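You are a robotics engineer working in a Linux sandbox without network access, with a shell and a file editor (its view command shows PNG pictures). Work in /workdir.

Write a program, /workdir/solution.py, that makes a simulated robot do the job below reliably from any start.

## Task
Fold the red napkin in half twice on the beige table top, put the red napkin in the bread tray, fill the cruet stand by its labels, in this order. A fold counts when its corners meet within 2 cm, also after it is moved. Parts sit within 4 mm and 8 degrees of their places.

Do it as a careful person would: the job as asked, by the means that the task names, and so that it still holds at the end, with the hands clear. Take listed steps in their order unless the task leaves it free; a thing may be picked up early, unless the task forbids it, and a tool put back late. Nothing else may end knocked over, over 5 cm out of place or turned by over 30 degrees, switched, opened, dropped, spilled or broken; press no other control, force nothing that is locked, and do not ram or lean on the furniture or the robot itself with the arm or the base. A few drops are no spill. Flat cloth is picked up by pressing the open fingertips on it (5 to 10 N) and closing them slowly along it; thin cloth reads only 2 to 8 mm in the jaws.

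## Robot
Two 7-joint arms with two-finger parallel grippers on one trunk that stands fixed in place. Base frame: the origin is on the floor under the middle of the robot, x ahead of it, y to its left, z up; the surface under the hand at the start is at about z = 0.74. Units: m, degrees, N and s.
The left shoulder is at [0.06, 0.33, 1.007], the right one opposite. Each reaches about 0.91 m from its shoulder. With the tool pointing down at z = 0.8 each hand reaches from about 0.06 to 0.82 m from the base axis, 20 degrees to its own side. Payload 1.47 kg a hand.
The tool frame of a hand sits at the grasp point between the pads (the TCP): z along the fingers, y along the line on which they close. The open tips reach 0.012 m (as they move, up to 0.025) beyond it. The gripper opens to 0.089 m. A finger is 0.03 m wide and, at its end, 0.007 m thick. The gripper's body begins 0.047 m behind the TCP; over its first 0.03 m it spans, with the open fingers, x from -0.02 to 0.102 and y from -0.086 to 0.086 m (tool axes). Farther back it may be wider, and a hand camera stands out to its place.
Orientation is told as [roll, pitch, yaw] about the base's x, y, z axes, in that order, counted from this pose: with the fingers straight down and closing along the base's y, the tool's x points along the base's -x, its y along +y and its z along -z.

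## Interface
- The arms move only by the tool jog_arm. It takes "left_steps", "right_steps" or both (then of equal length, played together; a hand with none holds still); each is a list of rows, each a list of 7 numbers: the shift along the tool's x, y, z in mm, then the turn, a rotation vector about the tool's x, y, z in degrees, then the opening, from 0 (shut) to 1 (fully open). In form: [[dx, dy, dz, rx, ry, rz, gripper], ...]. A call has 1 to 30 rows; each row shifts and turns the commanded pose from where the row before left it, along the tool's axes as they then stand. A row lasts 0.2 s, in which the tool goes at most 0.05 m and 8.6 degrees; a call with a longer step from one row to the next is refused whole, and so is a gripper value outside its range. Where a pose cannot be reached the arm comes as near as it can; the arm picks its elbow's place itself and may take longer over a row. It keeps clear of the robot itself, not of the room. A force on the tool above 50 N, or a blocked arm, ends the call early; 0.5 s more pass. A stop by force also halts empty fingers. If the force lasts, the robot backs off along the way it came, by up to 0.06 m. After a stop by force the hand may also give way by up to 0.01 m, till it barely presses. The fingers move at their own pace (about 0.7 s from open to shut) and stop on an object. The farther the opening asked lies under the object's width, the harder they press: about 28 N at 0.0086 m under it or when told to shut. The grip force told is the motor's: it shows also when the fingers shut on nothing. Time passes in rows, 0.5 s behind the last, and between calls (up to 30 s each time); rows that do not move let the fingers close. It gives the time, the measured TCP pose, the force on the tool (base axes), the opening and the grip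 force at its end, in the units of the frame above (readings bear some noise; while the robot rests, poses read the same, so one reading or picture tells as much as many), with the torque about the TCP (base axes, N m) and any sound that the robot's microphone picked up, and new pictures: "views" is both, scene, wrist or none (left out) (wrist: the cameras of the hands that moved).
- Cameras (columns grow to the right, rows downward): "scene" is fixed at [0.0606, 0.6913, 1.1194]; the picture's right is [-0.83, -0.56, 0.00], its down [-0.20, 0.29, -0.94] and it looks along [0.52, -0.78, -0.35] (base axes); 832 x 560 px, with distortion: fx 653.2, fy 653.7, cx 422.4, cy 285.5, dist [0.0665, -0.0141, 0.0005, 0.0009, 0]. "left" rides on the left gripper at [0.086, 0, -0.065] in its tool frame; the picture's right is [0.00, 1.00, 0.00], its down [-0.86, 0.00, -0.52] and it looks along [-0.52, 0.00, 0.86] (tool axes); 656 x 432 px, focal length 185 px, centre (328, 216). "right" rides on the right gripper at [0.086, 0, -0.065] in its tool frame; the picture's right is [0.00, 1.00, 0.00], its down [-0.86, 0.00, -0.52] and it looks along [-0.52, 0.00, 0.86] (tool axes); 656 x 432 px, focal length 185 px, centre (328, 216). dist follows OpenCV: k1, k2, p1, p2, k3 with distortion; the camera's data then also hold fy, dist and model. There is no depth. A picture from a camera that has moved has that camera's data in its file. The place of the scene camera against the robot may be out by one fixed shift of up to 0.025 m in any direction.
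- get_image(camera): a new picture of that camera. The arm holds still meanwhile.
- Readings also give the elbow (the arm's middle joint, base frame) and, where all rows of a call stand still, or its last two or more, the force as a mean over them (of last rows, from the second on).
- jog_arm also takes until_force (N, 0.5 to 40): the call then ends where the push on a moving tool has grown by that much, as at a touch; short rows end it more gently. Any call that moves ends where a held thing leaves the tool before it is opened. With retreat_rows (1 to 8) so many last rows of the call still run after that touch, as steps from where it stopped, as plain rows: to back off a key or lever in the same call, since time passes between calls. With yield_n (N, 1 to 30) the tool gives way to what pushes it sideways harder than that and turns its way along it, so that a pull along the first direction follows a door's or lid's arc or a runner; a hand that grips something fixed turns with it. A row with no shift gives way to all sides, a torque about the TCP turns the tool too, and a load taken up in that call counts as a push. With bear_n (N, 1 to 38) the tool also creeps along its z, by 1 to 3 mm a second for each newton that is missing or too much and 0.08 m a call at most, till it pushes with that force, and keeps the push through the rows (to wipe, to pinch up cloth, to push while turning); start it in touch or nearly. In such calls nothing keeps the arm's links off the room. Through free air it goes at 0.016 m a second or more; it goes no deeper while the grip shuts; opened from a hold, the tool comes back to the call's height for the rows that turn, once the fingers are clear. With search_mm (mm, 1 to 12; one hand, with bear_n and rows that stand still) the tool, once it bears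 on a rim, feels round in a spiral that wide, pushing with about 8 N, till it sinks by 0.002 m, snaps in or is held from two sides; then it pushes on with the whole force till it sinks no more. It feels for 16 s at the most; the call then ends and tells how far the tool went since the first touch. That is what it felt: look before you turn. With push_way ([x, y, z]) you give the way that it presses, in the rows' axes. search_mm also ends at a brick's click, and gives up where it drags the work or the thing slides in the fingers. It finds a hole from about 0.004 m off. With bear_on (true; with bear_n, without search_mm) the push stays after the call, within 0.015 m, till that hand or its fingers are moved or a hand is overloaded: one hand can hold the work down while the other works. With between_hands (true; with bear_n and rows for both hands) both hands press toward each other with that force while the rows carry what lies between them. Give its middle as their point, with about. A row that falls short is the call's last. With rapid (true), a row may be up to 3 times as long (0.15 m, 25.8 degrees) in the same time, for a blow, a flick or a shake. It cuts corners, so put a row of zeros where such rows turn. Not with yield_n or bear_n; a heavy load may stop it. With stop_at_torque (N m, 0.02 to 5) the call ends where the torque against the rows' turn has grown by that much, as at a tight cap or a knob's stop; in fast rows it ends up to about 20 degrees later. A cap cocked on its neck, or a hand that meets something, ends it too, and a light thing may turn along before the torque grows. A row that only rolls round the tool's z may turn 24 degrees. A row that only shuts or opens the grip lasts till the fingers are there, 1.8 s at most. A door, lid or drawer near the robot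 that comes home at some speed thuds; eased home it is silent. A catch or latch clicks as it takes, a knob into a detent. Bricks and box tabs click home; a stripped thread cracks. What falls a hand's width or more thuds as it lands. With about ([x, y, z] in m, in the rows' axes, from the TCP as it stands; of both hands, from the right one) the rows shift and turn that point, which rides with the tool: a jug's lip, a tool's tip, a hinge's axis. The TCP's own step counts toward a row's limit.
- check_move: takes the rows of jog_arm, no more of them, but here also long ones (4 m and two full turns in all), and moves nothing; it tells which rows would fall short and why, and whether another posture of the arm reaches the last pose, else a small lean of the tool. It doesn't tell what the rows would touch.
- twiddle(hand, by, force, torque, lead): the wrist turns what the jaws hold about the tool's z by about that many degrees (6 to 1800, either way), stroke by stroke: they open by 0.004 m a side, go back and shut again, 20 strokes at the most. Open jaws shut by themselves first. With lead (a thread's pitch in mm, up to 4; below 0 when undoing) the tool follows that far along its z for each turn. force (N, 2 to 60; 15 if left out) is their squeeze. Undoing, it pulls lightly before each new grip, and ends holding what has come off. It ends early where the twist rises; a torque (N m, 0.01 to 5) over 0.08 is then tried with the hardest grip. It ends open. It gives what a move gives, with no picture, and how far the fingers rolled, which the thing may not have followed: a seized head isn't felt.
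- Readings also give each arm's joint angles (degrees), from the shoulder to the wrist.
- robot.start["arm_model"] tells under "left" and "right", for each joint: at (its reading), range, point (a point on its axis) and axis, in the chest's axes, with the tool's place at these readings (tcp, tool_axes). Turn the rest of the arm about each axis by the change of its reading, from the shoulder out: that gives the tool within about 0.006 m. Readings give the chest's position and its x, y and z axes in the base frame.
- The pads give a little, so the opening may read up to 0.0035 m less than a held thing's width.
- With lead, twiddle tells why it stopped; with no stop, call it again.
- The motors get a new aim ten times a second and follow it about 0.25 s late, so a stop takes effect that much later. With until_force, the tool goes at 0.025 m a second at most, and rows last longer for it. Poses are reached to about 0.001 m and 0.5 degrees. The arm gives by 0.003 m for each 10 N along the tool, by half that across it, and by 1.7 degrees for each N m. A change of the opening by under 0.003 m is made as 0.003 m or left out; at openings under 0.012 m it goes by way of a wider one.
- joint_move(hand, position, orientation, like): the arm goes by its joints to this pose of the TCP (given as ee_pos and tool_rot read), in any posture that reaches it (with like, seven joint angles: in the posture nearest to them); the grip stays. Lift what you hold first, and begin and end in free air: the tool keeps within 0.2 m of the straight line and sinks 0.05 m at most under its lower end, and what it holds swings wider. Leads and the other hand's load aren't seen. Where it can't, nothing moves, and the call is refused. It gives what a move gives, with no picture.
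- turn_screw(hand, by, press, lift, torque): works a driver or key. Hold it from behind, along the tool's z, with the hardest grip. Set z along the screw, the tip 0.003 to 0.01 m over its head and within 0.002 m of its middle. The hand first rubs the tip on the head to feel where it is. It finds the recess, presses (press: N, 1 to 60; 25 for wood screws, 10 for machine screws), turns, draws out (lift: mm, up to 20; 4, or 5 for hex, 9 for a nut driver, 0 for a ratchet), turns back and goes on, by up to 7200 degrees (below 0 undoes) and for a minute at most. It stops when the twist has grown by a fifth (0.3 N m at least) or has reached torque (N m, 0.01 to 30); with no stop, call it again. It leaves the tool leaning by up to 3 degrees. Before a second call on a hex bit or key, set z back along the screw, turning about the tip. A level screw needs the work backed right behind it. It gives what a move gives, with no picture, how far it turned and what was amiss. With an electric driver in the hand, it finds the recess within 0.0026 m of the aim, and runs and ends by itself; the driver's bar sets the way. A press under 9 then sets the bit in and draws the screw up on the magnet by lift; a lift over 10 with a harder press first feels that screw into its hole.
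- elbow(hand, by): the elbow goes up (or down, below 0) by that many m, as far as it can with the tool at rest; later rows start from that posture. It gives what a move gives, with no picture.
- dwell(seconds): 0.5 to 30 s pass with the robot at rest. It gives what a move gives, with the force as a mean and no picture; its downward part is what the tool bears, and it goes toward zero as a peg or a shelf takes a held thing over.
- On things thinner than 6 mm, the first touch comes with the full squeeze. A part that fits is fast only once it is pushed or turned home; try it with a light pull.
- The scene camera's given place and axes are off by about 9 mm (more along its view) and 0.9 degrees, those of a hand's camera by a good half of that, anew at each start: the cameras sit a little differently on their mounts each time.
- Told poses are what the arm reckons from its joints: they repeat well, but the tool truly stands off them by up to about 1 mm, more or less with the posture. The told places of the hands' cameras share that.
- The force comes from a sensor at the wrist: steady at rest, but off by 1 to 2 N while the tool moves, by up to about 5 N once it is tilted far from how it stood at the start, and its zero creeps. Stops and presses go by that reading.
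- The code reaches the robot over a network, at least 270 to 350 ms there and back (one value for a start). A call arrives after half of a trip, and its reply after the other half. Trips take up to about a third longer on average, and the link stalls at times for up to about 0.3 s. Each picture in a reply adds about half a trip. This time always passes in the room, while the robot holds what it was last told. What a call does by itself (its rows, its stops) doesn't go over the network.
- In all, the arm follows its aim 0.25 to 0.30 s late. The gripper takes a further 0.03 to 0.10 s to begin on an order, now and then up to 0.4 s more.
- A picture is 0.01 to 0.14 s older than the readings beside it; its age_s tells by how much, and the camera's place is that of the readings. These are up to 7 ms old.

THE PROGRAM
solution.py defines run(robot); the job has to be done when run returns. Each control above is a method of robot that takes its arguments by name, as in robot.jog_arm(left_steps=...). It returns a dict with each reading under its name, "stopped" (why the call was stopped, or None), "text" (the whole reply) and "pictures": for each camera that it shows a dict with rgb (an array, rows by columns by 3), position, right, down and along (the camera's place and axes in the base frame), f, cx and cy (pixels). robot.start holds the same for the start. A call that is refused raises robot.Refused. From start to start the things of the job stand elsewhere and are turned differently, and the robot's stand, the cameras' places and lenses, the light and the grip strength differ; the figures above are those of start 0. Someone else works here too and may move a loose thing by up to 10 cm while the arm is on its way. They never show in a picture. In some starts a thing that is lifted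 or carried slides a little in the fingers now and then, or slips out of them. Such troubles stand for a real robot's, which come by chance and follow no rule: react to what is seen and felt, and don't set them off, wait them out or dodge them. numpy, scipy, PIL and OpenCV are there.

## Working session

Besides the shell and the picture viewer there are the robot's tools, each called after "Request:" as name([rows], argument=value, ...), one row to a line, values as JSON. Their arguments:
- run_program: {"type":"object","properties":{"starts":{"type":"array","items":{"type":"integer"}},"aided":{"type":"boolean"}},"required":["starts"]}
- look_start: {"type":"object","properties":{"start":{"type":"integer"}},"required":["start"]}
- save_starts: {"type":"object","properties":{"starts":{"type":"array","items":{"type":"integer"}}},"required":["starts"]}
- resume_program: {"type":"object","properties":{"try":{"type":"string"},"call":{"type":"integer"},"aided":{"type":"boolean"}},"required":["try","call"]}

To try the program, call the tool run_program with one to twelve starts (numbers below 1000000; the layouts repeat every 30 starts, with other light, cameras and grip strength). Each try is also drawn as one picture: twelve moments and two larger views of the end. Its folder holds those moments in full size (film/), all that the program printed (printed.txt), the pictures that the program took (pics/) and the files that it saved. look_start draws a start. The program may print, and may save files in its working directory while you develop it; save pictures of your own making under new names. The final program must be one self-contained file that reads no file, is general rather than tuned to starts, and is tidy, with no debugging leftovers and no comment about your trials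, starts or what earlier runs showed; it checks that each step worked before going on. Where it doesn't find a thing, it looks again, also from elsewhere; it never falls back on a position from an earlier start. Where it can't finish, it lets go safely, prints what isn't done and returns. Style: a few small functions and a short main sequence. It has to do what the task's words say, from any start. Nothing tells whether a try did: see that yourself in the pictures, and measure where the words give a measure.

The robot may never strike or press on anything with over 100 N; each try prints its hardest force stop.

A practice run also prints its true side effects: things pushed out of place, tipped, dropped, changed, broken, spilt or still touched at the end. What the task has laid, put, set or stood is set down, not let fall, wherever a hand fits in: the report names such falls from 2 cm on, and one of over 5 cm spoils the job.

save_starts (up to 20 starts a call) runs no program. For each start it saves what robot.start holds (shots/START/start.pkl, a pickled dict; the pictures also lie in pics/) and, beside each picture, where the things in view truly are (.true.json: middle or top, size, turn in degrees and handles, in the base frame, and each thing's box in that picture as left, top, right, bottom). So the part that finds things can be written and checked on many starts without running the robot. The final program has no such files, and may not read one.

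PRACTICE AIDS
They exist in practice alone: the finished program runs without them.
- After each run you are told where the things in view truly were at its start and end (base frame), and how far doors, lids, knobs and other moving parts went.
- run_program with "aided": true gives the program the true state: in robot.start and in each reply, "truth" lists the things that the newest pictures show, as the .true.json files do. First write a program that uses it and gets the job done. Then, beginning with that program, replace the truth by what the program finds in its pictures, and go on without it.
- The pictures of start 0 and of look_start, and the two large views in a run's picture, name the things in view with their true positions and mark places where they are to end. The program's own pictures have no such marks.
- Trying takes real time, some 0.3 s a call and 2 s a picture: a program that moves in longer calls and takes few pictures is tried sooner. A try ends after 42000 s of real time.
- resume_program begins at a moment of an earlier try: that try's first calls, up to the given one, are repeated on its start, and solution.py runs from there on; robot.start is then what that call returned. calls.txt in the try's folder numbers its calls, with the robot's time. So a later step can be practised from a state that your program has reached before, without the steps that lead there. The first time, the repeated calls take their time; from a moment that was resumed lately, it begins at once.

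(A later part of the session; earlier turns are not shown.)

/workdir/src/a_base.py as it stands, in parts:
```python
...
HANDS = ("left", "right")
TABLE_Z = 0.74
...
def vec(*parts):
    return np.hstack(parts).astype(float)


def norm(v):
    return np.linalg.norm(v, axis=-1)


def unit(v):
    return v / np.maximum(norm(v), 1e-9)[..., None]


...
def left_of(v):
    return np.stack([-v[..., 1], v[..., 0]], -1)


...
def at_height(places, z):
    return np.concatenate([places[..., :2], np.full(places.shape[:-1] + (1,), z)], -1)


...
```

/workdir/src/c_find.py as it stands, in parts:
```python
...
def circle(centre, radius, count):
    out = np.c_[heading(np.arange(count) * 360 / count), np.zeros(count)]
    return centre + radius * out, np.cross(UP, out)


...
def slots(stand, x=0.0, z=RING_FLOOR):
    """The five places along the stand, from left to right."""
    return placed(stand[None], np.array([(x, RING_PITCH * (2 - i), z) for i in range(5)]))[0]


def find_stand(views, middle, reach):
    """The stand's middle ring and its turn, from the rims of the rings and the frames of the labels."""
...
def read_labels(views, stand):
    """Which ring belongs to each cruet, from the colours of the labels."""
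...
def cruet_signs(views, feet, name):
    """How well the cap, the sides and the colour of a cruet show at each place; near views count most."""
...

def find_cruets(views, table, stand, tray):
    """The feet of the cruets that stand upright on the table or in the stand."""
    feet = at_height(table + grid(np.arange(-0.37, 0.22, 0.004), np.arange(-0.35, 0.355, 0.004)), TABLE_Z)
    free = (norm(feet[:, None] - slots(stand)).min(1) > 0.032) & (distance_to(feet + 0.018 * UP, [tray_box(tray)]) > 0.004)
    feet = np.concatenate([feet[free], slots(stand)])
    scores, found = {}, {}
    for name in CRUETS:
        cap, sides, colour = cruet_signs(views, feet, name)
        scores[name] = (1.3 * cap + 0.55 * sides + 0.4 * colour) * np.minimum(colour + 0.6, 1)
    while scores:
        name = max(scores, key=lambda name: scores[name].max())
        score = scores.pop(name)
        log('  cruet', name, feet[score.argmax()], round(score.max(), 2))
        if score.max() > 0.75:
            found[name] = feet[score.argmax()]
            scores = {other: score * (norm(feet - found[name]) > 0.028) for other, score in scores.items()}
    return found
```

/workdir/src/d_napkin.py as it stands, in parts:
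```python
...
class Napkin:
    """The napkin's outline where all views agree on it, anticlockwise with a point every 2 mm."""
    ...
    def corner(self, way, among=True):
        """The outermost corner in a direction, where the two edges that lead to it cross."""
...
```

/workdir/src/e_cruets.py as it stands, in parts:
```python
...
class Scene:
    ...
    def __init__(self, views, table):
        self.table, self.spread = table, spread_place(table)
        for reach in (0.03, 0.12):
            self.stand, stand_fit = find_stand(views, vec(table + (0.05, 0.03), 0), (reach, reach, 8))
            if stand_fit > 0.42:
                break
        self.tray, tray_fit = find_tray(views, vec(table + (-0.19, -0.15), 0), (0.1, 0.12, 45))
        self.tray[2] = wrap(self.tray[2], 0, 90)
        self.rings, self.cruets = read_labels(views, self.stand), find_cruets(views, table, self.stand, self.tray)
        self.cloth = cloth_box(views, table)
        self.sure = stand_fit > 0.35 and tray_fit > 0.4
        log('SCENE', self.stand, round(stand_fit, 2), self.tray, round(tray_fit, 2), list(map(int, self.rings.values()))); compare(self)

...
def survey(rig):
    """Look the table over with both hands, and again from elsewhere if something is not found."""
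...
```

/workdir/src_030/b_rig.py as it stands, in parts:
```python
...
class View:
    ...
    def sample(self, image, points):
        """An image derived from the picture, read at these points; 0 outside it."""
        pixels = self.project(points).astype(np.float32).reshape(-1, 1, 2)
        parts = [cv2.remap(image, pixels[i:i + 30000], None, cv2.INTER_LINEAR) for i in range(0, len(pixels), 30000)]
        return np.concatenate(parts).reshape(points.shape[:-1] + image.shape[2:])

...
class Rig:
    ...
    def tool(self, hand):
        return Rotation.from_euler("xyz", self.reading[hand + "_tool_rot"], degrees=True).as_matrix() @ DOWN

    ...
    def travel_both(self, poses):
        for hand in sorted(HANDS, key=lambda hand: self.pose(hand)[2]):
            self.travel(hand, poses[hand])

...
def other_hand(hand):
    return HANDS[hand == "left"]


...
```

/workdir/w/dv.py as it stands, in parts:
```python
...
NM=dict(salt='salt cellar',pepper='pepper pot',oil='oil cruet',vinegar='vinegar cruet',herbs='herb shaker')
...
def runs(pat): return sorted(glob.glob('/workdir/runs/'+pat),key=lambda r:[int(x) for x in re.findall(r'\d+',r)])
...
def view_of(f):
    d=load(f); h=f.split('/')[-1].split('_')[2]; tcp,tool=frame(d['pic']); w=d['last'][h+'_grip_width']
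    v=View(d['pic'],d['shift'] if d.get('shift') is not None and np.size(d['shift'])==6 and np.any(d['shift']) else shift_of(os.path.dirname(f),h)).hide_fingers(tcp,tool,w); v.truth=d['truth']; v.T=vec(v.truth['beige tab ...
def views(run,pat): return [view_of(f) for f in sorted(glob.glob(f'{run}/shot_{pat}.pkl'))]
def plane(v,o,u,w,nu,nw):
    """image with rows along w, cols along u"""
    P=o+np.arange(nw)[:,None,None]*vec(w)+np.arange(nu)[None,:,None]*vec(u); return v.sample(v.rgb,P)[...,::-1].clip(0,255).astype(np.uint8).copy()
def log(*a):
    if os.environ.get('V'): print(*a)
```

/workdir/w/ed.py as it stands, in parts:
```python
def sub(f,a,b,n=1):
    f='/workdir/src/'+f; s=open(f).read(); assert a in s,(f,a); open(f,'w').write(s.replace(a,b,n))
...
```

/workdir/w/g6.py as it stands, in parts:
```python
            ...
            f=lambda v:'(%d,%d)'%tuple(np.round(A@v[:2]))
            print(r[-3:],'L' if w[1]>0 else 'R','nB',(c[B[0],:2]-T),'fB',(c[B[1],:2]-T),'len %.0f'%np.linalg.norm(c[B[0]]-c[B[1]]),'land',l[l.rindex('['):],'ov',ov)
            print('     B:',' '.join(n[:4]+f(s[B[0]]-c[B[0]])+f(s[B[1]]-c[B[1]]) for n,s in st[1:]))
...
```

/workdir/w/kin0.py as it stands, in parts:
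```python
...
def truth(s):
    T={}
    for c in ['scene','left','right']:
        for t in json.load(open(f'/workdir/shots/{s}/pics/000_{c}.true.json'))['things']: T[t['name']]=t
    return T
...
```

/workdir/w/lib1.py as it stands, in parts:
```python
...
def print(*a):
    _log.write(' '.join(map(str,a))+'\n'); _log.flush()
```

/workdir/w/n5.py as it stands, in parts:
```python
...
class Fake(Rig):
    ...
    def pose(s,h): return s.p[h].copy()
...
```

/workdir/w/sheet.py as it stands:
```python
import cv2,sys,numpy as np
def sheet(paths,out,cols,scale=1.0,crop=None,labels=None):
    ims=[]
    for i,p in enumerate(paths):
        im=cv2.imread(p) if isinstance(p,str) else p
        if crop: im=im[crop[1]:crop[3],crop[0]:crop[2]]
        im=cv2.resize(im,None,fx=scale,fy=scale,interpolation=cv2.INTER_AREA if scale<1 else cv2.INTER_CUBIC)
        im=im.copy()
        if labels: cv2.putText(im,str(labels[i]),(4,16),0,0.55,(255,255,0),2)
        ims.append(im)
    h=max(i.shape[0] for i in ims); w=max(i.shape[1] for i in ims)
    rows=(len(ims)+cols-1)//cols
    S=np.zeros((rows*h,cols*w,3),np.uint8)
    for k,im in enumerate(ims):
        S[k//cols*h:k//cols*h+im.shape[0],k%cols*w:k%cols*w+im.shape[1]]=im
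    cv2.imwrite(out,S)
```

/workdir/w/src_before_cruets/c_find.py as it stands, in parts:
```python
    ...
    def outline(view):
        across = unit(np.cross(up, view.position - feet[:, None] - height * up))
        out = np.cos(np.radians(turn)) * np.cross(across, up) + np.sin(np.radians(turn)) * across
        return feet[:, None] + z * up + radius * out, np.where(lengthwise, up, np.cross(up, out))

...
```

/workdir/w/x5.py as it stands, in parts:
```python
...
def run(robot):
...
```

```bash
cd /workdir; python3 w/g6.py '028*' '029*' '030*' 2>&1| sed 's/\. */ /g' | awk 'NR%3==1{a=$1" "$2" "$3$4" "$5 $6} NR%3==2{b=$0} NR%3==0{print a, b, $0}' | sed 's/  */ /g' | cut -c1-200 | head -70; for f in w/f_cloth_027.py w/f_cloth_mid.py w/src_before_030/f_cloth.py src_030/f_cloth.py; do echo == $f; sed -n '/def first_fold/,/targets = /p' $f | grep -A4 "carry(\|hoist(" | cut -c1-170; done
```

```text
Traceback (most recentcall last): File "/workdir/w/g6 py", line 20, in <module> print(r[-3:],'L' if w[1]>0 else 'R','nB',(c[B[0],:2]-T),'fB',(c[B[1],:2]-T),'len % 0f'%np linalg norm(c[B[0]]-c[B[1]]),'
== w/f_cloth_027.py
== w/f_cloth_mid.py
== w/src_before_030/f_cloth.py
== src_030/f_cloth.py
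        hoist(rig, taut, (line, FOLD_LINE), hem + 0.025 * way, PINCH_Z + SIDE)
        carry(rig, taut, [(hem - back * way, PINCH_Z + height, FOLD_LINE, rows) for back, height, rows in
                          ((-0.01, 0.292, 2), (0.06, 0.27, 3), (0.2, 0.143, 7), (0.195, 0.11, 2), (0.14, 0.086, 4))])
        rig.robot.tag = 'half'
        targets, line = free_corners(rig, hem - 0.14 * way, way), FOLD_LINE
        excess = norm(targets[0] - targets[1]) - norm(ends[0] - ends[1])
--
    carry(rig, holds, [(end, PINCH_Z + 0.03, line, 4), (end, PINCH_Z + 0.004, line, 3)])
    peek(rig, 'laid', *holds)
    let_go(rig, holds, way)
    return way

--
    hoist(rig, holds, (line, line), end + 0.21 * along, touch + 0.03)
    carry(rig, holds, [(end + ahead * along, z, line, rows) for ahead, z, rows in
                       ((0.19, touch, 2), (0.14, touch - 0.015, 2), (0.085, touch - 0.055, 3), (0.015, PINCH_Z + 0.02, 5),
                        (0, PINCH_Z + 0.004, 2))])


--
    carry(rig, holds, [(middle - 0.15 * way, high, line, 5), (middle - 0.06 * way, high, line, 6)])
    peek(rig, 'hang', 'scene')
    carry(rig, holds, [(middle + 0.02 * way, PINCH_Z + 0.04, line, 6), (middle + 0.07 * way, PINCH_Z + 0.02, line, 4),
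                       (middle + 0.07 * way, PINCH_Z + 0.01, line, 2)])
    peek(rig, 'laid', *holds)
    let_go(rig, holds, opening=0.03)
    return True
```

```bash
cd /workdir; sed -i "s/'land',l\[l.rindex('\['):\],/'land',(c[B].mean(0)[:2]-T)@w\/\/1,/; s/            print(r\[-3:\]/            T=np.zeros(2) if T is None else T\n            print(r[-3:]/" w/g6.py; python3 w/g6.py '028*' '029*' '030*' 2>&1| sed 's/\. */ /g' | awk 'NR%3==1{a=$1" "$2" "$4" "$5" "$6} NR%3==2{b=$0} NR%3==0{print a, b, $0}' | sed 's/  */ /g' | cut -c1-200 | head -70; grep -n -B3 -A8 "halfway = \|def first_fold" w/f_cloth_mid.py w/src_before_030/f_cloth.py | cut -c1-190 | head -70
```

```text
368 L [269 190 ] B: laid(0,3)(-1,0) (0,4)(-1,2) T-B: laid(-3,-16)(3,-20) (1,6)(4,2)
375 L [259 279 ] B: laid(-1,10)(1,-5) (2,13)(1,-2) T-B: laid(3,-29)(-5,-20) (0,-2)(0,4)
379 L [210 178 ] B: laid(-4,20)(0,-3) (2,21)(-1,0) T-B: laid(-4,-25)(0,-12) (-4,-4)(0,9)
398 L [260 173 ] B: laid(-2,11)(0,-1) (-2,13)(0,3) T-B: laid(5,-30)(1,-14) (5,-4)(0,10)
405 L [259 279 ] B: laid(-1,12)(-1,-4) (-1,13)(-1,2) T-B: laid(8,-27)(-2,-12) (6,-5)(-3,11)
409 R [349 -59 ] B: laid(4,6)(-3,15) (2,9)(-5,40) T-B: laid(-8,-18)(1,-35) (-4,6)(2,-30)
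428 R [400 -65 ] B: laid(2,1)(0,14) (3,5)(-2,17) T-B: laid(-6,-14)(-3,-14) (-4,10)(-3,9)
435 L [254 278 ] B: laid(1,6)(2,-3) (1,7)(0,1) T-B: laid(6,-30)(4,-11) (4,-1)(1,9)
458 R [402 -60 ] B: laid(4,-3)(-2,-1) (4,-5)(-3,9) T-B: laid(-3,-27)(1,-3) (0,-11)(-1,15)
465 R [393 35 ] B: laid(-1,0)(-1,5) (-1,4)(-6,31) T-B: laid(-5,-15)(-3,-16) (-3,7)(0,-9)
469 L [249 175 ] B: laid(-1,5)(-1,0) (2,-1)(-1,0) T-B: laid(-28,-22)(0,-12) (-28,-21)(1,11)
630 L [-361 185 ] B: laid(-1,2)(0,8) (-1,9)(3,14) T-B: laid(-2,-35)(-1,-29) (-1,-5)(-2,-5)
631 L [-361 167 ] B: laid(0,1)(0,4) (0,9)(0,12) T-B: laid(-4,-19)(-4,-22) (-2,-13)(-4,-1)
635 L [-367 183 ] B: laid(0,14)(2,18) (0,20)(2,28) T-B: laid(-3,-36)(-1,-30) (-3,-13)(-1,-13)
639 L [-370 175 ] B: laid(1,6)(0,4) (1,9)(2,11) T-B: laid(9,-26)(-1,-16) (6,2)(-2,5)
647 L [-363 172 ] B: laid(-2,8)(1,-4) (-5,16)(0,5) T-B: laid(0,-26)(0,-20) (3,-6)(1,-3)
650 L [-324 172 ] B: hang(327,-173)(45,123) (289,-195)(-69,102) T-B: hang(-17,-34)(-17,-11) (-332,34)(-252,67)
w/f_cloth_mid.py-218-    raise Failed("the napkin does not lie flat")
w/f_cloth_mid.py-219-
w/f_cloth_mid.py-220-
w/f_cloth_mid.py:221:def first_fold(rig, scene, napkin, free_side):
w/f_cloth_mid.py-222-    """Lift the flat napkin by both ends of its middle line and lay it down doubled, the free edge underneath."""
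w/f_cloth_mid.py-223-    corners = napkin.corners()
w/f_cloth_mid.py-224-    across = unit(unit(corners[2] - corners[0]) + unit(corners[3] - corners[1]))
w/f_cloth_mid.py-225-    ends = napkin.crossings(corners.mean(0) + 0.0035 * free_side * left_of(across), across)
w/f_cloth_mid.py-226-    middle, line, holds = line_holds(rig, ends, 0.016, FOLD_LINE - bearing(across))
w/f_cloth_mid.py-227-    if pinch(rig, hold_poses(rig, holds, middle, PINCH_Z, line, level=True)):
w/f_cloth_mid.py-228-        end = scene.table + FOLD_AT + 0.08 * free_side * heading(FOLD_LINE - 90)
w/f_cloth_mid.py-229-        lay(rig, widened(holds, 0.004), (line, FOLD_LINE), end, free_side, SIDE / 2)
--
w/src_before_030/f_cloth.py-278-    side = np.sign(heading(line - 90) @ outward)
w/src_before_030/f_cloth.py-279-    way, swing = side * heading(goal_line - 90), SIDE / 2 - taken
w/src_before_030/f_cloth.py-280-    crease, upright = scene.table + FOLD_AT - (SIDE / 4 - 0.005) * way, PINCH_Z + swing
w/src_before_030/f_cloth.py:281:    taut, halfway = widened(holds, 0.004 if layers == 1 else 0), crease + 0.55 * swing * way
w/src_before_030/f_cloth.py-282-    hoist(rig, taut, (line, goal_line), crease + (SIDE / 2 + 0.06) * way, upright + SIDE / 2 + 0.02)
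w/src_before_030/f_cloth.py-283-    carry(rig, taut, [(crease + (SIDE / 2 + 0.005) * way, upright + SIDE / 2 - 0.018, goal_line, 4),
w/src_before_030/f_cloth.py-284-                      (crease - 0.012 * way, upright - 0.005, goal_line, 8), (halfway, PINCH_Z + 0.7 * swing, goal_line, 5)])
w/src_before_030/f_cloth.py-285-    rig.robot.tag = 'half'
w/src_before_030/f_cloth.py-286-    targets = free_corners(rig, halfway, way)
w/src_before_030/f_cloth.py-287-    log('targets', targets.round(3).tolist(), 'span', round(norm(targets[0] - targets[1]), 3), round(norm(ends[0] - ends[1]), 3)); nap('half')
w/src_before_030/f_cloth.py-288-    line = wrap(bearing(targets[0] - targets[1]), goal_line)
w/src_before_030/f_cloth.py-289-    way = side * heading(line - 90)
```

```bash
cd /workdir; cat > w/q5.py <<'E'
exec(open('w/dv.py').read())
ims=[];lab=[]
for f in sorted(glob.glob('runs/031*/shot_*_hover.pkl')):
    v=view_of(f); c=np.array(v.truth['red napkin']['own_corners']); o=np.argsort(c[:,0]); a=unit((c[o[2:]].mean(0)-c[o[:2]].mean(0))[:2]); w=left_of(a)*(1 if v.hand=='left' else -1)
    m=c.mean(0)[:2]; O=vec(m-.19*a+.03*w,.742); s=.0004
    im=plane(v,O,vec(s*a,0),vec(-s*w,0),950,220)
    im=np.clip(im*(200/np.percentile(im[120:,100:850,2],90)),0,255).astype(np.uint8)
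    for p in c:
        d=p[:2]-O[:2]; cv2.circle(im,(int(d@a/s),int(-d@w/s)),3,(0,255,0),1)
    ims.append(im); lab.append(v.name)
sheet(ims,'w/a.jpg',2,1,labels=lab)
E
python3 w/q5.py
```

```text
(no output)
```

View /workdir/w/a.jpg

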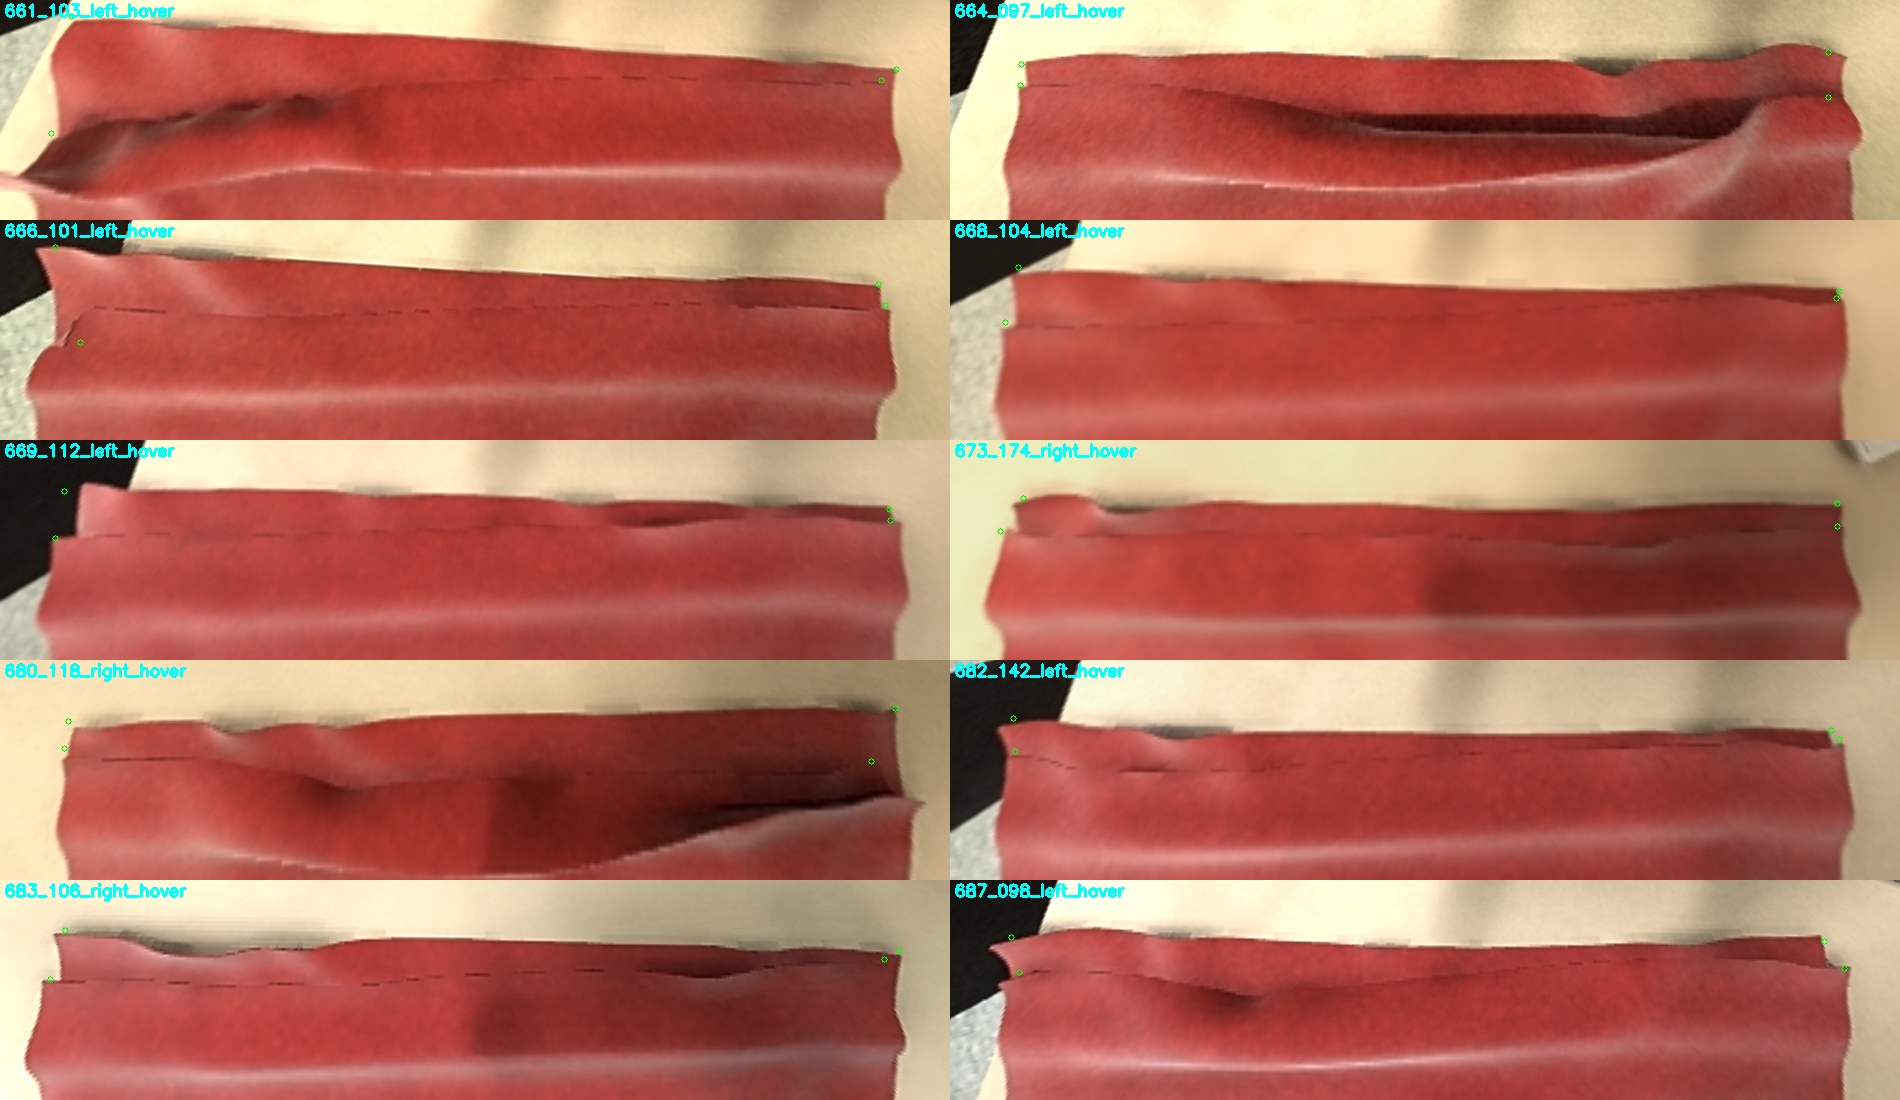

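```bash
cd /workdir; cat > w/q6.py <<'E'
exec(open('w/dv.py').read())
ims=[];lab=[]
for f in sorted(glob.glob('runs/031*/shot_*_over[AB].pkl'))+sorted(glob.glob('runs/031*/shot_*_trayA.pkl')):
    v=view_of(f); c=np.array(v.truth['red napkin']['own_corners']); a=unit(v.tool[:2,0]); w=left_of(a)
    m=np.median(c,0)[:2]; s=.0004; O=vec(m+.06*a+.06*w,.743 if 'over' in f else .748)
    im=plane(v,O,vec(-s*w,0),vec(-s*a,0),300,300)
    red=im[...,2][im[...,2]>1.6*im[...,1]]
    im=np.clip(im*(220/np.percentile(red,90)),0,255).astype(np.uint8)
    for p in c:
        d=p[:2]-O[:2]; cv2.circle(im,(int(-d@w/s),int(-d@a/s)),3,(0,255,0),1)
    ims.append(im); lab.append(v.name[:3]+v.name[-5:])
sheet(ims,'w/a.jpg',6,1,labels=lab)
E
python3 w/q6.py
```

```text
(no output)
```

View /workdir/w/a.jpg

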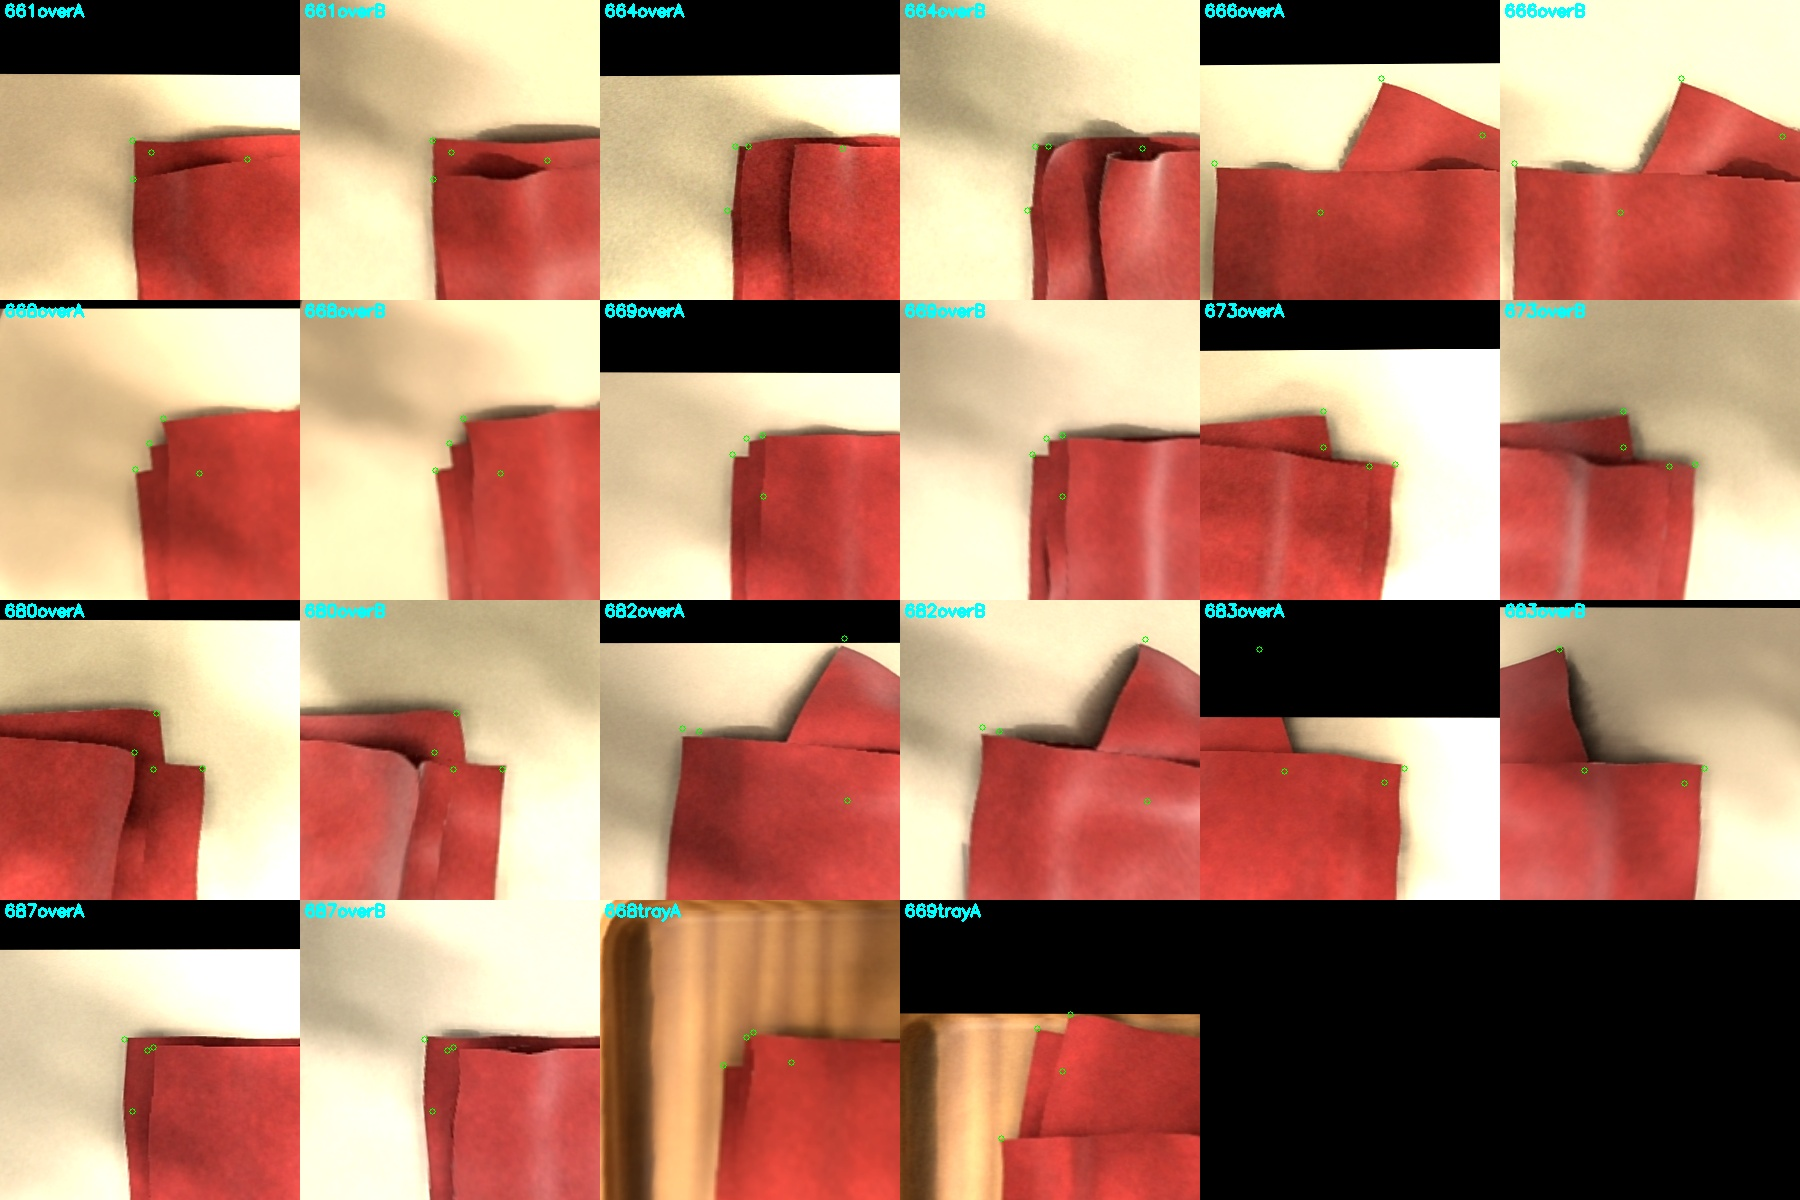

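```bash
cd /workdir; cat > w/v1.py <<'E'
exec(open('w/dv.py').read())
def profile(view,corner,along,inward,z=TABLE_Z+.003):
    insets=np.arange(-.006,.055,.0004); run=np.arange(.016,.046,.0006); slopes=np.linspace(-.2,.2,11)
    P=corner+run[:,None]*along+(insets[None,:,None]+slopes[:,None,None]*(run-.016))[...,None]*inward
    im=view.sample(np.log(view.rgb[...,0]+20),at_height(P,z))
    m=im.mean(-1)
    r=np.abs(gaussian_filter1d(m,1.6,axis=1)-gaussian_filter1d(m,3.2,axis=1))
    return insets,r.max(0)
rows=[]
def show(name,v,corner,al,inw,truth):
    ins,r=profile(v,corner,al,inw); pk=np.flatnonzero((r==maximum_filter1d(r,11))&(r>.004)&(ins>.003))
    print(name,'true',truth,' '.join('%.0f:%.0f'%(1000*ins[i],1000*r[i]) for i in pk))
for f in sorted(glob.glob('runs/031*/shot_*_hover.pkl')):
    v=view_of(f); c=np.array(v.truth['red napkin']['own_corners'])[:,:2]; o=np.argsort(c[:,0]); a=unit(c[o[2:]].mean(0)-c[o[:2]].mean(0)); w=left_of(a)*(1 if v.hand=='left' else -1)
    n=Napkin([v],c.mean(0))
    for s,pair in ((-1,c[o[:2]]),(1,c[o[2:]])):
        k=n.corner(w+.5*s*a); show(v.name+str(s),v,k,-s*a,-w,np.sort((k-pair)@w*1000).round())
for t in ('overA','overB'):
  for f in sorted(glob.glob(f'runs/031*/shot_*_{t}.pkl')):
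    v=view_of(f); c=np.array(v.truth['red napkin']['own_corners'])[:,:2]; a=unit(v.tool[:2,0]); n=Napkin([v],c.mean(0)-.05*a)
    w=left_of(a)*np.sign(left_of(a)@(c.mean(0)-n.outline.mean(0)))
    near=n.outline[norm(n.outline-n.corner(a+w))<.04]; k=(near@a).max()*a+(near@w).max()*w
    show(v.name+' hem',v,k,-a,-w,np.sort((k-c)@w*1000).round()); show(v.name+' end',v,k,-w,-a,np.sort((k-c)@a*1000).round())
E
python3 w/v1.py
```

```text
661_103_left_hover-1 true [-2. 44.] 31:7 40:39 48:5 52:5 55:10
661_103_left_hover1 true [0. 5.] 5:27 42:6 55:7
664_097_left_hover-1 true [ 1. 10.] 9:6 39:4 55:6
664_097_left_hover1 true [ 2. 21.] 9:13 19:23 23:15 34:23 39:16 55:7
666_101_left_hover-1 true [ 3. 41.] 4:101 25:28 33:11 55:8
666_101_left_hover1 true [-1.  7.] 7:51 25:4 42:5 55:4
668_104_left_hover-1 true [-2. 20.] 21:10 55:6
668_104_left_hover1 true [0. 3.] 4:30
669_112_left_hover-1 true [ 3. 22.] 19:10 55:6
669_112_left_hover1 true [0. 5.] 3:34
673_174_right_hover-1 true [ 3. 16.] 6:49 17:20
673_174_right_hover1 true [-2.  7.] 8:19 17:4 34:5 42:9
680_118_right_hover-1 true [-4.  6.] 10:48
680_118_right_hover1 true [-2. 19.] 16:6 21:23 34:106 52:4 55:5
682_142_left_hover-1 true [ 3. 16.] 3:53 19:12 23:5 55:7
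682_142_left_hover1 true [-0.  3.] 4:26
683_106_right_hover-1 true [-2. 18.] 4:53 17:33 55:6
683_106_right_hover1 true [-1.  2.] 14:5 30:8 36:9 45:4
687_098_left_hover-1 true [-1. 13.] 8:12 12:29 43:5 48:6 55:10
687_098_left_hover1 true [ 2. 12.] 8:33 25:4 51:5
661_124_left_overA hem true [-0.  0.  7. 45.] 16:5 19:5 22:4 55:4
661_124_left_overA end true [ 1.  6.  9. 17.] 12:84 51:5 55:7
664_118_left_overA hem true [-2.  1.  6. 44.] 22:74 35:6 40:4
664_118_left_overA end true [ 3.  4.  4. 29.] 32:4 38:5 40:4 45:4 52:6 55:11
666_122_left_overA hem true [  0.  43.  67. 108.] 18:6 26:5 40:5 55:4
666_122_left_overA end true [-36. -13.  -2.  17.] 21:5 55:6
668_125_left_overA hem true [-1.  5. 10. 25.] 6:16 11:18
668_125_left_overA end true [ 3. 13. 23. 25.] 55:12
669_133_left_overA hem true [ 0.  6. 12. 13.] 11:25 51:4
669_133_left_overA end true [ 1.  2.  8. 25.] 15:4 47:4 55:8
673_195_left_overA hem true [-1.  9. 28. 28.] 22:4 41:7 55:5
673_195_left_overA end true [-2. 13. 20. 20.] 18:85 36:6 45:5 55:7
680_139_left_overA hem true [ 0. 19. 20. 28.] 7:5 16:13 20:8 24:70
680_139_left_overA end true [ 2. 17. 24. 24.] 18:57 40:5 51:4 55:8
682_163_left_overA hem true [ 4. 11. 70. 71.] 4:43 26:4 30:4
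682_163_left_overA end true [-40.  -4.  -2.  25.] 55:13
683_127_left_overA hem true [-2.  6. 46. 56.] 13:5 27:5
683_127_left_overA end true [-41.   7.   8.  12.] 20:4
687_119_left_overA hem true [ 1.  4. 10. 12.] 11:35 41:4 52:5 55:6
687_119_left_overA end true [ 1.  4.  5. 30.] 20:4 22:4 50:5 55:9
661_126_left_overB hem true [-1. -0.  7. 45.] 6:9 12:5
661_126_left_overB end true [ 0.  5.  8. 16.] 14:72
664_120_left_overB hem true [-2.  1.  6. 44.] 10:6 26:106 48:6 55:7
664_120_left_overB end true [ 3.  3.  4. 29.] 7:57 24:4
666_124_left_overB hem true [ -0.  42.  67. 107.] 16:4
666_124_left_overB end true [-36. -13.  -2.  17.] 55:4
668_127_left_overB hem true [-1.  4. 10. 25.] 6:18 13:26 55:4
668_127_left_overB end true [ 3. 13. 23. 25.] 
669_135_left_overB hem true [ 1.  6. 13. 13.] 7:15 14:26 45:4 50:5 55:10
669_135_left_overB end true [-1.  0.  7. 24.] 
673_197_left_overB hem true [-2.  9. 27. 27.] 8:7 16:5 23:6 40:8 55:7
673_197_left_overB end true [-2. 12. 19. 20.] 18:63 55:7
680_141_left_overB hem true [-0. 18. 19. 27.] 15:7 23:5 35:37 48:5 55:6
680_141_left_overB end true [ 1. 17. 23. 23.] 21:38 24:16
682_165_left_overB hem true [ 4. 11. 70. 70.] 4:46 21:5
682_165_left_overB end true [-39.  -4.  -2.  26.] 
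683_129_left_overB hem true [-2.  6. 46. 56.] 7:5
683_129_left_overB end true [-45.   2.   3.   8.] 
687_121_left_overB hem true [ 0.  3.  9. 12.] 13:50 55:7
687_121_left_overB end true [ 1.  4.  5. 30.] 3:98
```

```bash
cd /workdir; rm -rf src_031; cp -r src src_031; cat w/ed.py; cat w/n5.py | head -70; cat > w/e6.py <<'E'
exec(open('w/ed.py').read())
sub('src/b_rig.py','''        for hand in sorted(HANDS, key=lambda hand: self.pose(hand)[2]):
''','''        """Move both hands, first the one whose goal is farther from the other hand."""
        for hand in sorted(HANDS, key=lambda hand: -norm(poses[hand][:3] - self.pose(other_hand(hand))[:3])):
''')
sub('src/c_find.py','''def find_cruets(views, table, stand, tray):
    """The feet of the cruets that stand upright on the table or in the stand."""''','''def find_cruets(views, table, stand, rings, tray):
    """The feet of the cruets that stand upright on the table or, partly hidden, in the stand."""''')
sub('src/c_find.py','''np.minimum(colour + 0.6, 1)
''','''np.minimum(colour + 0.6, 1)
        scores[name][rings[name] - 5] += 0.2
''')
sub('src/e_cruets.py','''        self.rings, self.cruets = read_labels(views, self.stand), find_cruets(views, table, self.stand, self.tray)
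''','''        self.rings = read_labels(views, self.stand)
        self.cruets = find_cruets(views, table, self.stand, self.rings, self.tray)
''')
E
python3 w/e6.py; cat > w/t2.py <<'E'
# own-ring scores: empty versus filled
exec(open('w/dv.py').read())
E,F=[],[]
for r in runs('0[123]*'):
    tags=sorted({re.findall(r'survey\d+',f)[0] for f in glob.glob(r+'/shot_*survey[0-9]*.pkl')})
    for t in tags:
        try: vs=views(r,'*_'+t)[:6]
        except Exception as e: continue
        tr=vs[-1].truth
        if len(vs)<6 or 'cruet stand' not in tr: continue
        st,fit=find_stand(vs,vec(vs[0].T+(.06,.03),0),(.012,.012,6))
        if fit<.4: continue
        rg=read_labels(vs,st); S=slots(st)
        for n in NM:
            if NM[n] not in tr: continue
            cap,si,co=cruet_signs(vs,S[[rg[n]]],n); s=((1.3*cap+.55*si+.4*co)*np.minimum(co+.6,1))[0]
            (F if norm(S[rg[n],:2]-tr[NM[n]]['centre'][:2])<.01 else E).append((round(s,2),n))
print(len(E),sorted(E)[-12:]); print(len(F),sorted(F)[:12])
E
timeout 550 python3 w/t2.py 2>&1 | sed 's/np.float[0-9]*//g' | tail -5
```

```text
def sub(f,a,b,n=1):
    f='/workdir/src/'+f; s=open(f).read(); assert a in s,(f,a); open(f,'w').write(s.replace(a,b,n))
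def cut(f,a,b,new=''):
    f='/workdir/src/'+f; s=open(f).read(); i=s.index(a); j=s.index(b,i) if b else len(s); open(f,'w').write(s[:i]+new+s[j:])
# dry run of the cloth steps with a kinematic stand-in
__name__='x'; exec(open('w/n6.py').read())
def log(*a): pass
peek=nap=say=log; START=0; ROUNDS=1
class Fake(Rig):
    calls=0
    def __init__(s,st):
        s.arms={h:Arm(st,h) for h in HANDS}; s.opening=dict.fromkeys(HANDS,OPEN); s.p={}; s.scene=None; s.bad=[]; s.robot=s; s.w=.05
    def pose(s,h): return s.p[h].copy()
    def rest(s,h): s.p[h]=vec(.141,-.283,1.3,-60,0,0)
    def width(s,h): return s.w
    def travel(s,h,p): s.p[h]=p
    def joints(s,h): return np.zeros(7)
    def look(s,h): return None
    picture=look
    def move(s,ways,step=.04,**o):
        ways={h:w if isinstance(w,list) else [w] for h,w in ways.items()}
        for pts in itertools.zip_longest(*ways.values(),fillvalue={}):
            a=dict(s.p)
            if 'opening' in pts[0]: s.w=max(pts[0]['opening'],.004)
            for h,p in zip(ways,pts): s.p[h]=waypoint(vec(s.p[h],0),p)[:6]
            for f in (.5,1):
                P={h:a[h]+f*(s.p[h]-a[h]) for h in HANDS}
                for h in ways:
                    arm=s.arms[h]; q,ok=arm.inverse(P[h][None],0); c=arm.clearance(q,.04,furniture(s.scene.table))[0]
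                    e=norm(arm.forward(q)[0][0]-P[h][:3]); c2=room_for(*hand_balls(P[h][:3],tool_axes(P[h]),min(s.w,.088)),s.scene.obstacles())
                    if (not ok[0] and (e>.004 or q[0,3]<22)) or c<0 or c2<0: s.bad.append((h[0],(P[h]-vec(s.scene.table,0,0,0,0)).round(2).tolist(),'q',q[0,[3,5,6]].round().tolist(),'e%.0f c%.0f %.0f'%(1e3*e,1e3*c,1e3*c2)))
                    if P[h][2]<.772 and f==1 and o.get('bear_n') and abs(tool_axes(P[h])[2,1])>.08: s.bad.append((h[0],'unlevel',P[h].round(2).tolist()))
                (l,r),(rr,_)=(hand_balls(P[h][:3],tool_axes(P[h]),.04) for h in HANDS); g=(norm(l[:,None]-rr)-r[:,None]-r).min()
                if g<.02: s.bad.append(('gap',round(float(g),3),P['left'].round(2).tolist(),P['right'].round(2).tolist()))
Real=Napkin
class Shape(Napkin):
    def __init__(s,c,a,b,turn):
        k=c+np.array([(-a,-b),(a,-b),(a,b),(-a,b),(-a,-b)])/2@np.array([heading(turn),heading(turn+90)])
        s.outline=np.concatenate([np.linspace(p,q,int(norm(p-q)/.002),endpoint=False) for p,q in zip(k,k[1:])]); s.area=a*b/SIDE**2
if len(sys.argv)>2: exec(open('w/%s.py'%sys.argv[2]).read())
def Napkin(*a): return AFTER
def free_corners(rig,place,way):
    u=unit(rig.p['left'][:2]-rig.p['right'][:2]); h=.161
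    return np.array([place+.14*way+h*u,place+.14*way-h*u])
def overhang(*a): return 0
VAR=dict(iron=1,opening=.04,strict=1)
def find_tray(v,m,r): return m,1
seen=set()
for s in eval(sys.argv[1]):
    th=L[s]; st=load(f'shots/{s}/start.pkl'); rig=Fake(st); rig.sc=sc=rig.scene=mk(th); rig.out=[]; T=sc.table; sc.spread=spread_place(T)
    if tuple(T) in seen and len(sys.argv)<4: continue
    seen.add(tuple(T)); make_room(rig,sc)
    def home(): rig.p=lookouts(rig,spread_place(T))
    def rep(t):
        if rig.bad: print('  ',t,len(rig.bad),*rig.bad[0], '...',*(rig.bad[-1] if len(rig.bad)>1 else ()))
        rig.bad=[]
    print(s,T,(sc.tray[:2]-T).round(2))
    sq=Shape(spread_place(T),.322,.322,0); ends=norm(sq.corners()[:,None]-sq.outline).argmin(1)
    for side in (0,1,3):
        ch,inw=hem_spots(sq,*ends[[side,side-3]],1); plan=plan_pinches(rig,sc,ch); home()
        if plan: shake_out(rig,sc,*plan,inw); rig.move({h:dict(to=p) for h,p in lookouts(rig,spread_place(T)).items()}); rep('H%d'%side)
        else: print('   H%d infeasible'%side)
    home(); hem=first_fold(rig,sc,sq); print('   F1','LR'[int(hem[1]<0)]); rep('F1')
    half=Shape(T+FOLD_AT,.325,.155,FOLD_LINE); AFTER=Shape(T+FOLD_AT,.15,.155,FOLD_LINE)
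    home(); op=second_fold(rig,sc,half,hem); rep('F2'); dg=unit(op+hem); c=AFTER.corner(dg); home(); rig.rest('right'); close_look(rig,c-.015*dg,op,.82,''); close_look(rig,c+.05*dg,op,.81,''); rep('close')
    n=AFTER; AFTER=Shape(sc.tray[:2]-.25*heading(sc.tray[2]-90),.155,.15,sc.tray[2]); home(); put_in_tray(rig,sc,n,op); rig.bad=[]; o2=heading(sc.tray[2]+90); close_look(rig,sc.tray[:2]+.065*(o2+np.sign(left_of(op)@hem)*left_of(o2)),o2,.86,''); rep('trayA')
    sq.missing=lambda: np.full(4,.015); home(); LOG=[]; log=lambda *a: LOG.append(a[0]); smooth(rig,sc,sq); rep('smooth'); print('   smoothed',len(LOG))
544 [((0.36), 'salt'), ((0.36), 'salt'), ((0.37), 'salt'), ((0.38), 'salt'), ((0.4), 'salt'), ((0.41), 'salt'), ((0.42), 'salt'), ((0.43), 'salt'), ((0.44), 'salt'), ((0.45), 'salt'), ((0.48), 'salt'), ((0.49), 'salt')]
181 [((0.59), 'pepper'), ((0.8), 'salt'), ((0.84), 'pepper'), ((0.89), 'pepper'), ((0.9), 'pepper'), ((0.91), 'pepper'), ((0.95), 'salt'), ((0.97), 'salt'), ((0.99), 'herbs'), ((1.01), 'oil'), ((1.02), 'pepper'), ((1.06), 'pepper')]Traceback (most recent call last):
  File "/workdir/w/e6.py", line 2, in <module>
    sub('src/b_rig.py','''        for hand in sorted(HANDS, key=lambda hand: self.pose(hand)[2]):
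    ~~~^^^^^^^^^^^^^^^^^^^^^^^^^^^^^^^^^^^^^^^^^^^^^^^^^^^^^^^^^^^^^^^^^^^^^^^^^^^^^^^^^^^^^^^^^^
    ''','''        """Move both hands, first the one whose goal is farther from the other hand."""
    ^^^^^^^^^^^^^^^^^^^^^^^^^^^^^^^^^^^^^^^^^^^^^^^^^^^^^^^^^^^^^^^^^^^^^^^^^^^^^^^^^^^^^^^^^^^^^^
            for hand in sorted(HANDS, key=lambda hand: -norm(poses[hand][:3] - self.pose(other_hand(hand))[:3])):
            ^^^^^^^^^^^^^^^^^^^^^^^^^^^^^^^^^^^^^^^^^^^^^^^^^^^^^^^^^^^^^^^^^^^^^^^^^^^^^^^^^^^^^^^^^^^^^^^^^^^^^
    ''')
    ^^^^
  File "<string>", line 2, in sub
FileNotFoundError: [Errno 2] No such file or directory: '/workdir/src/src/b_rig.py'
```

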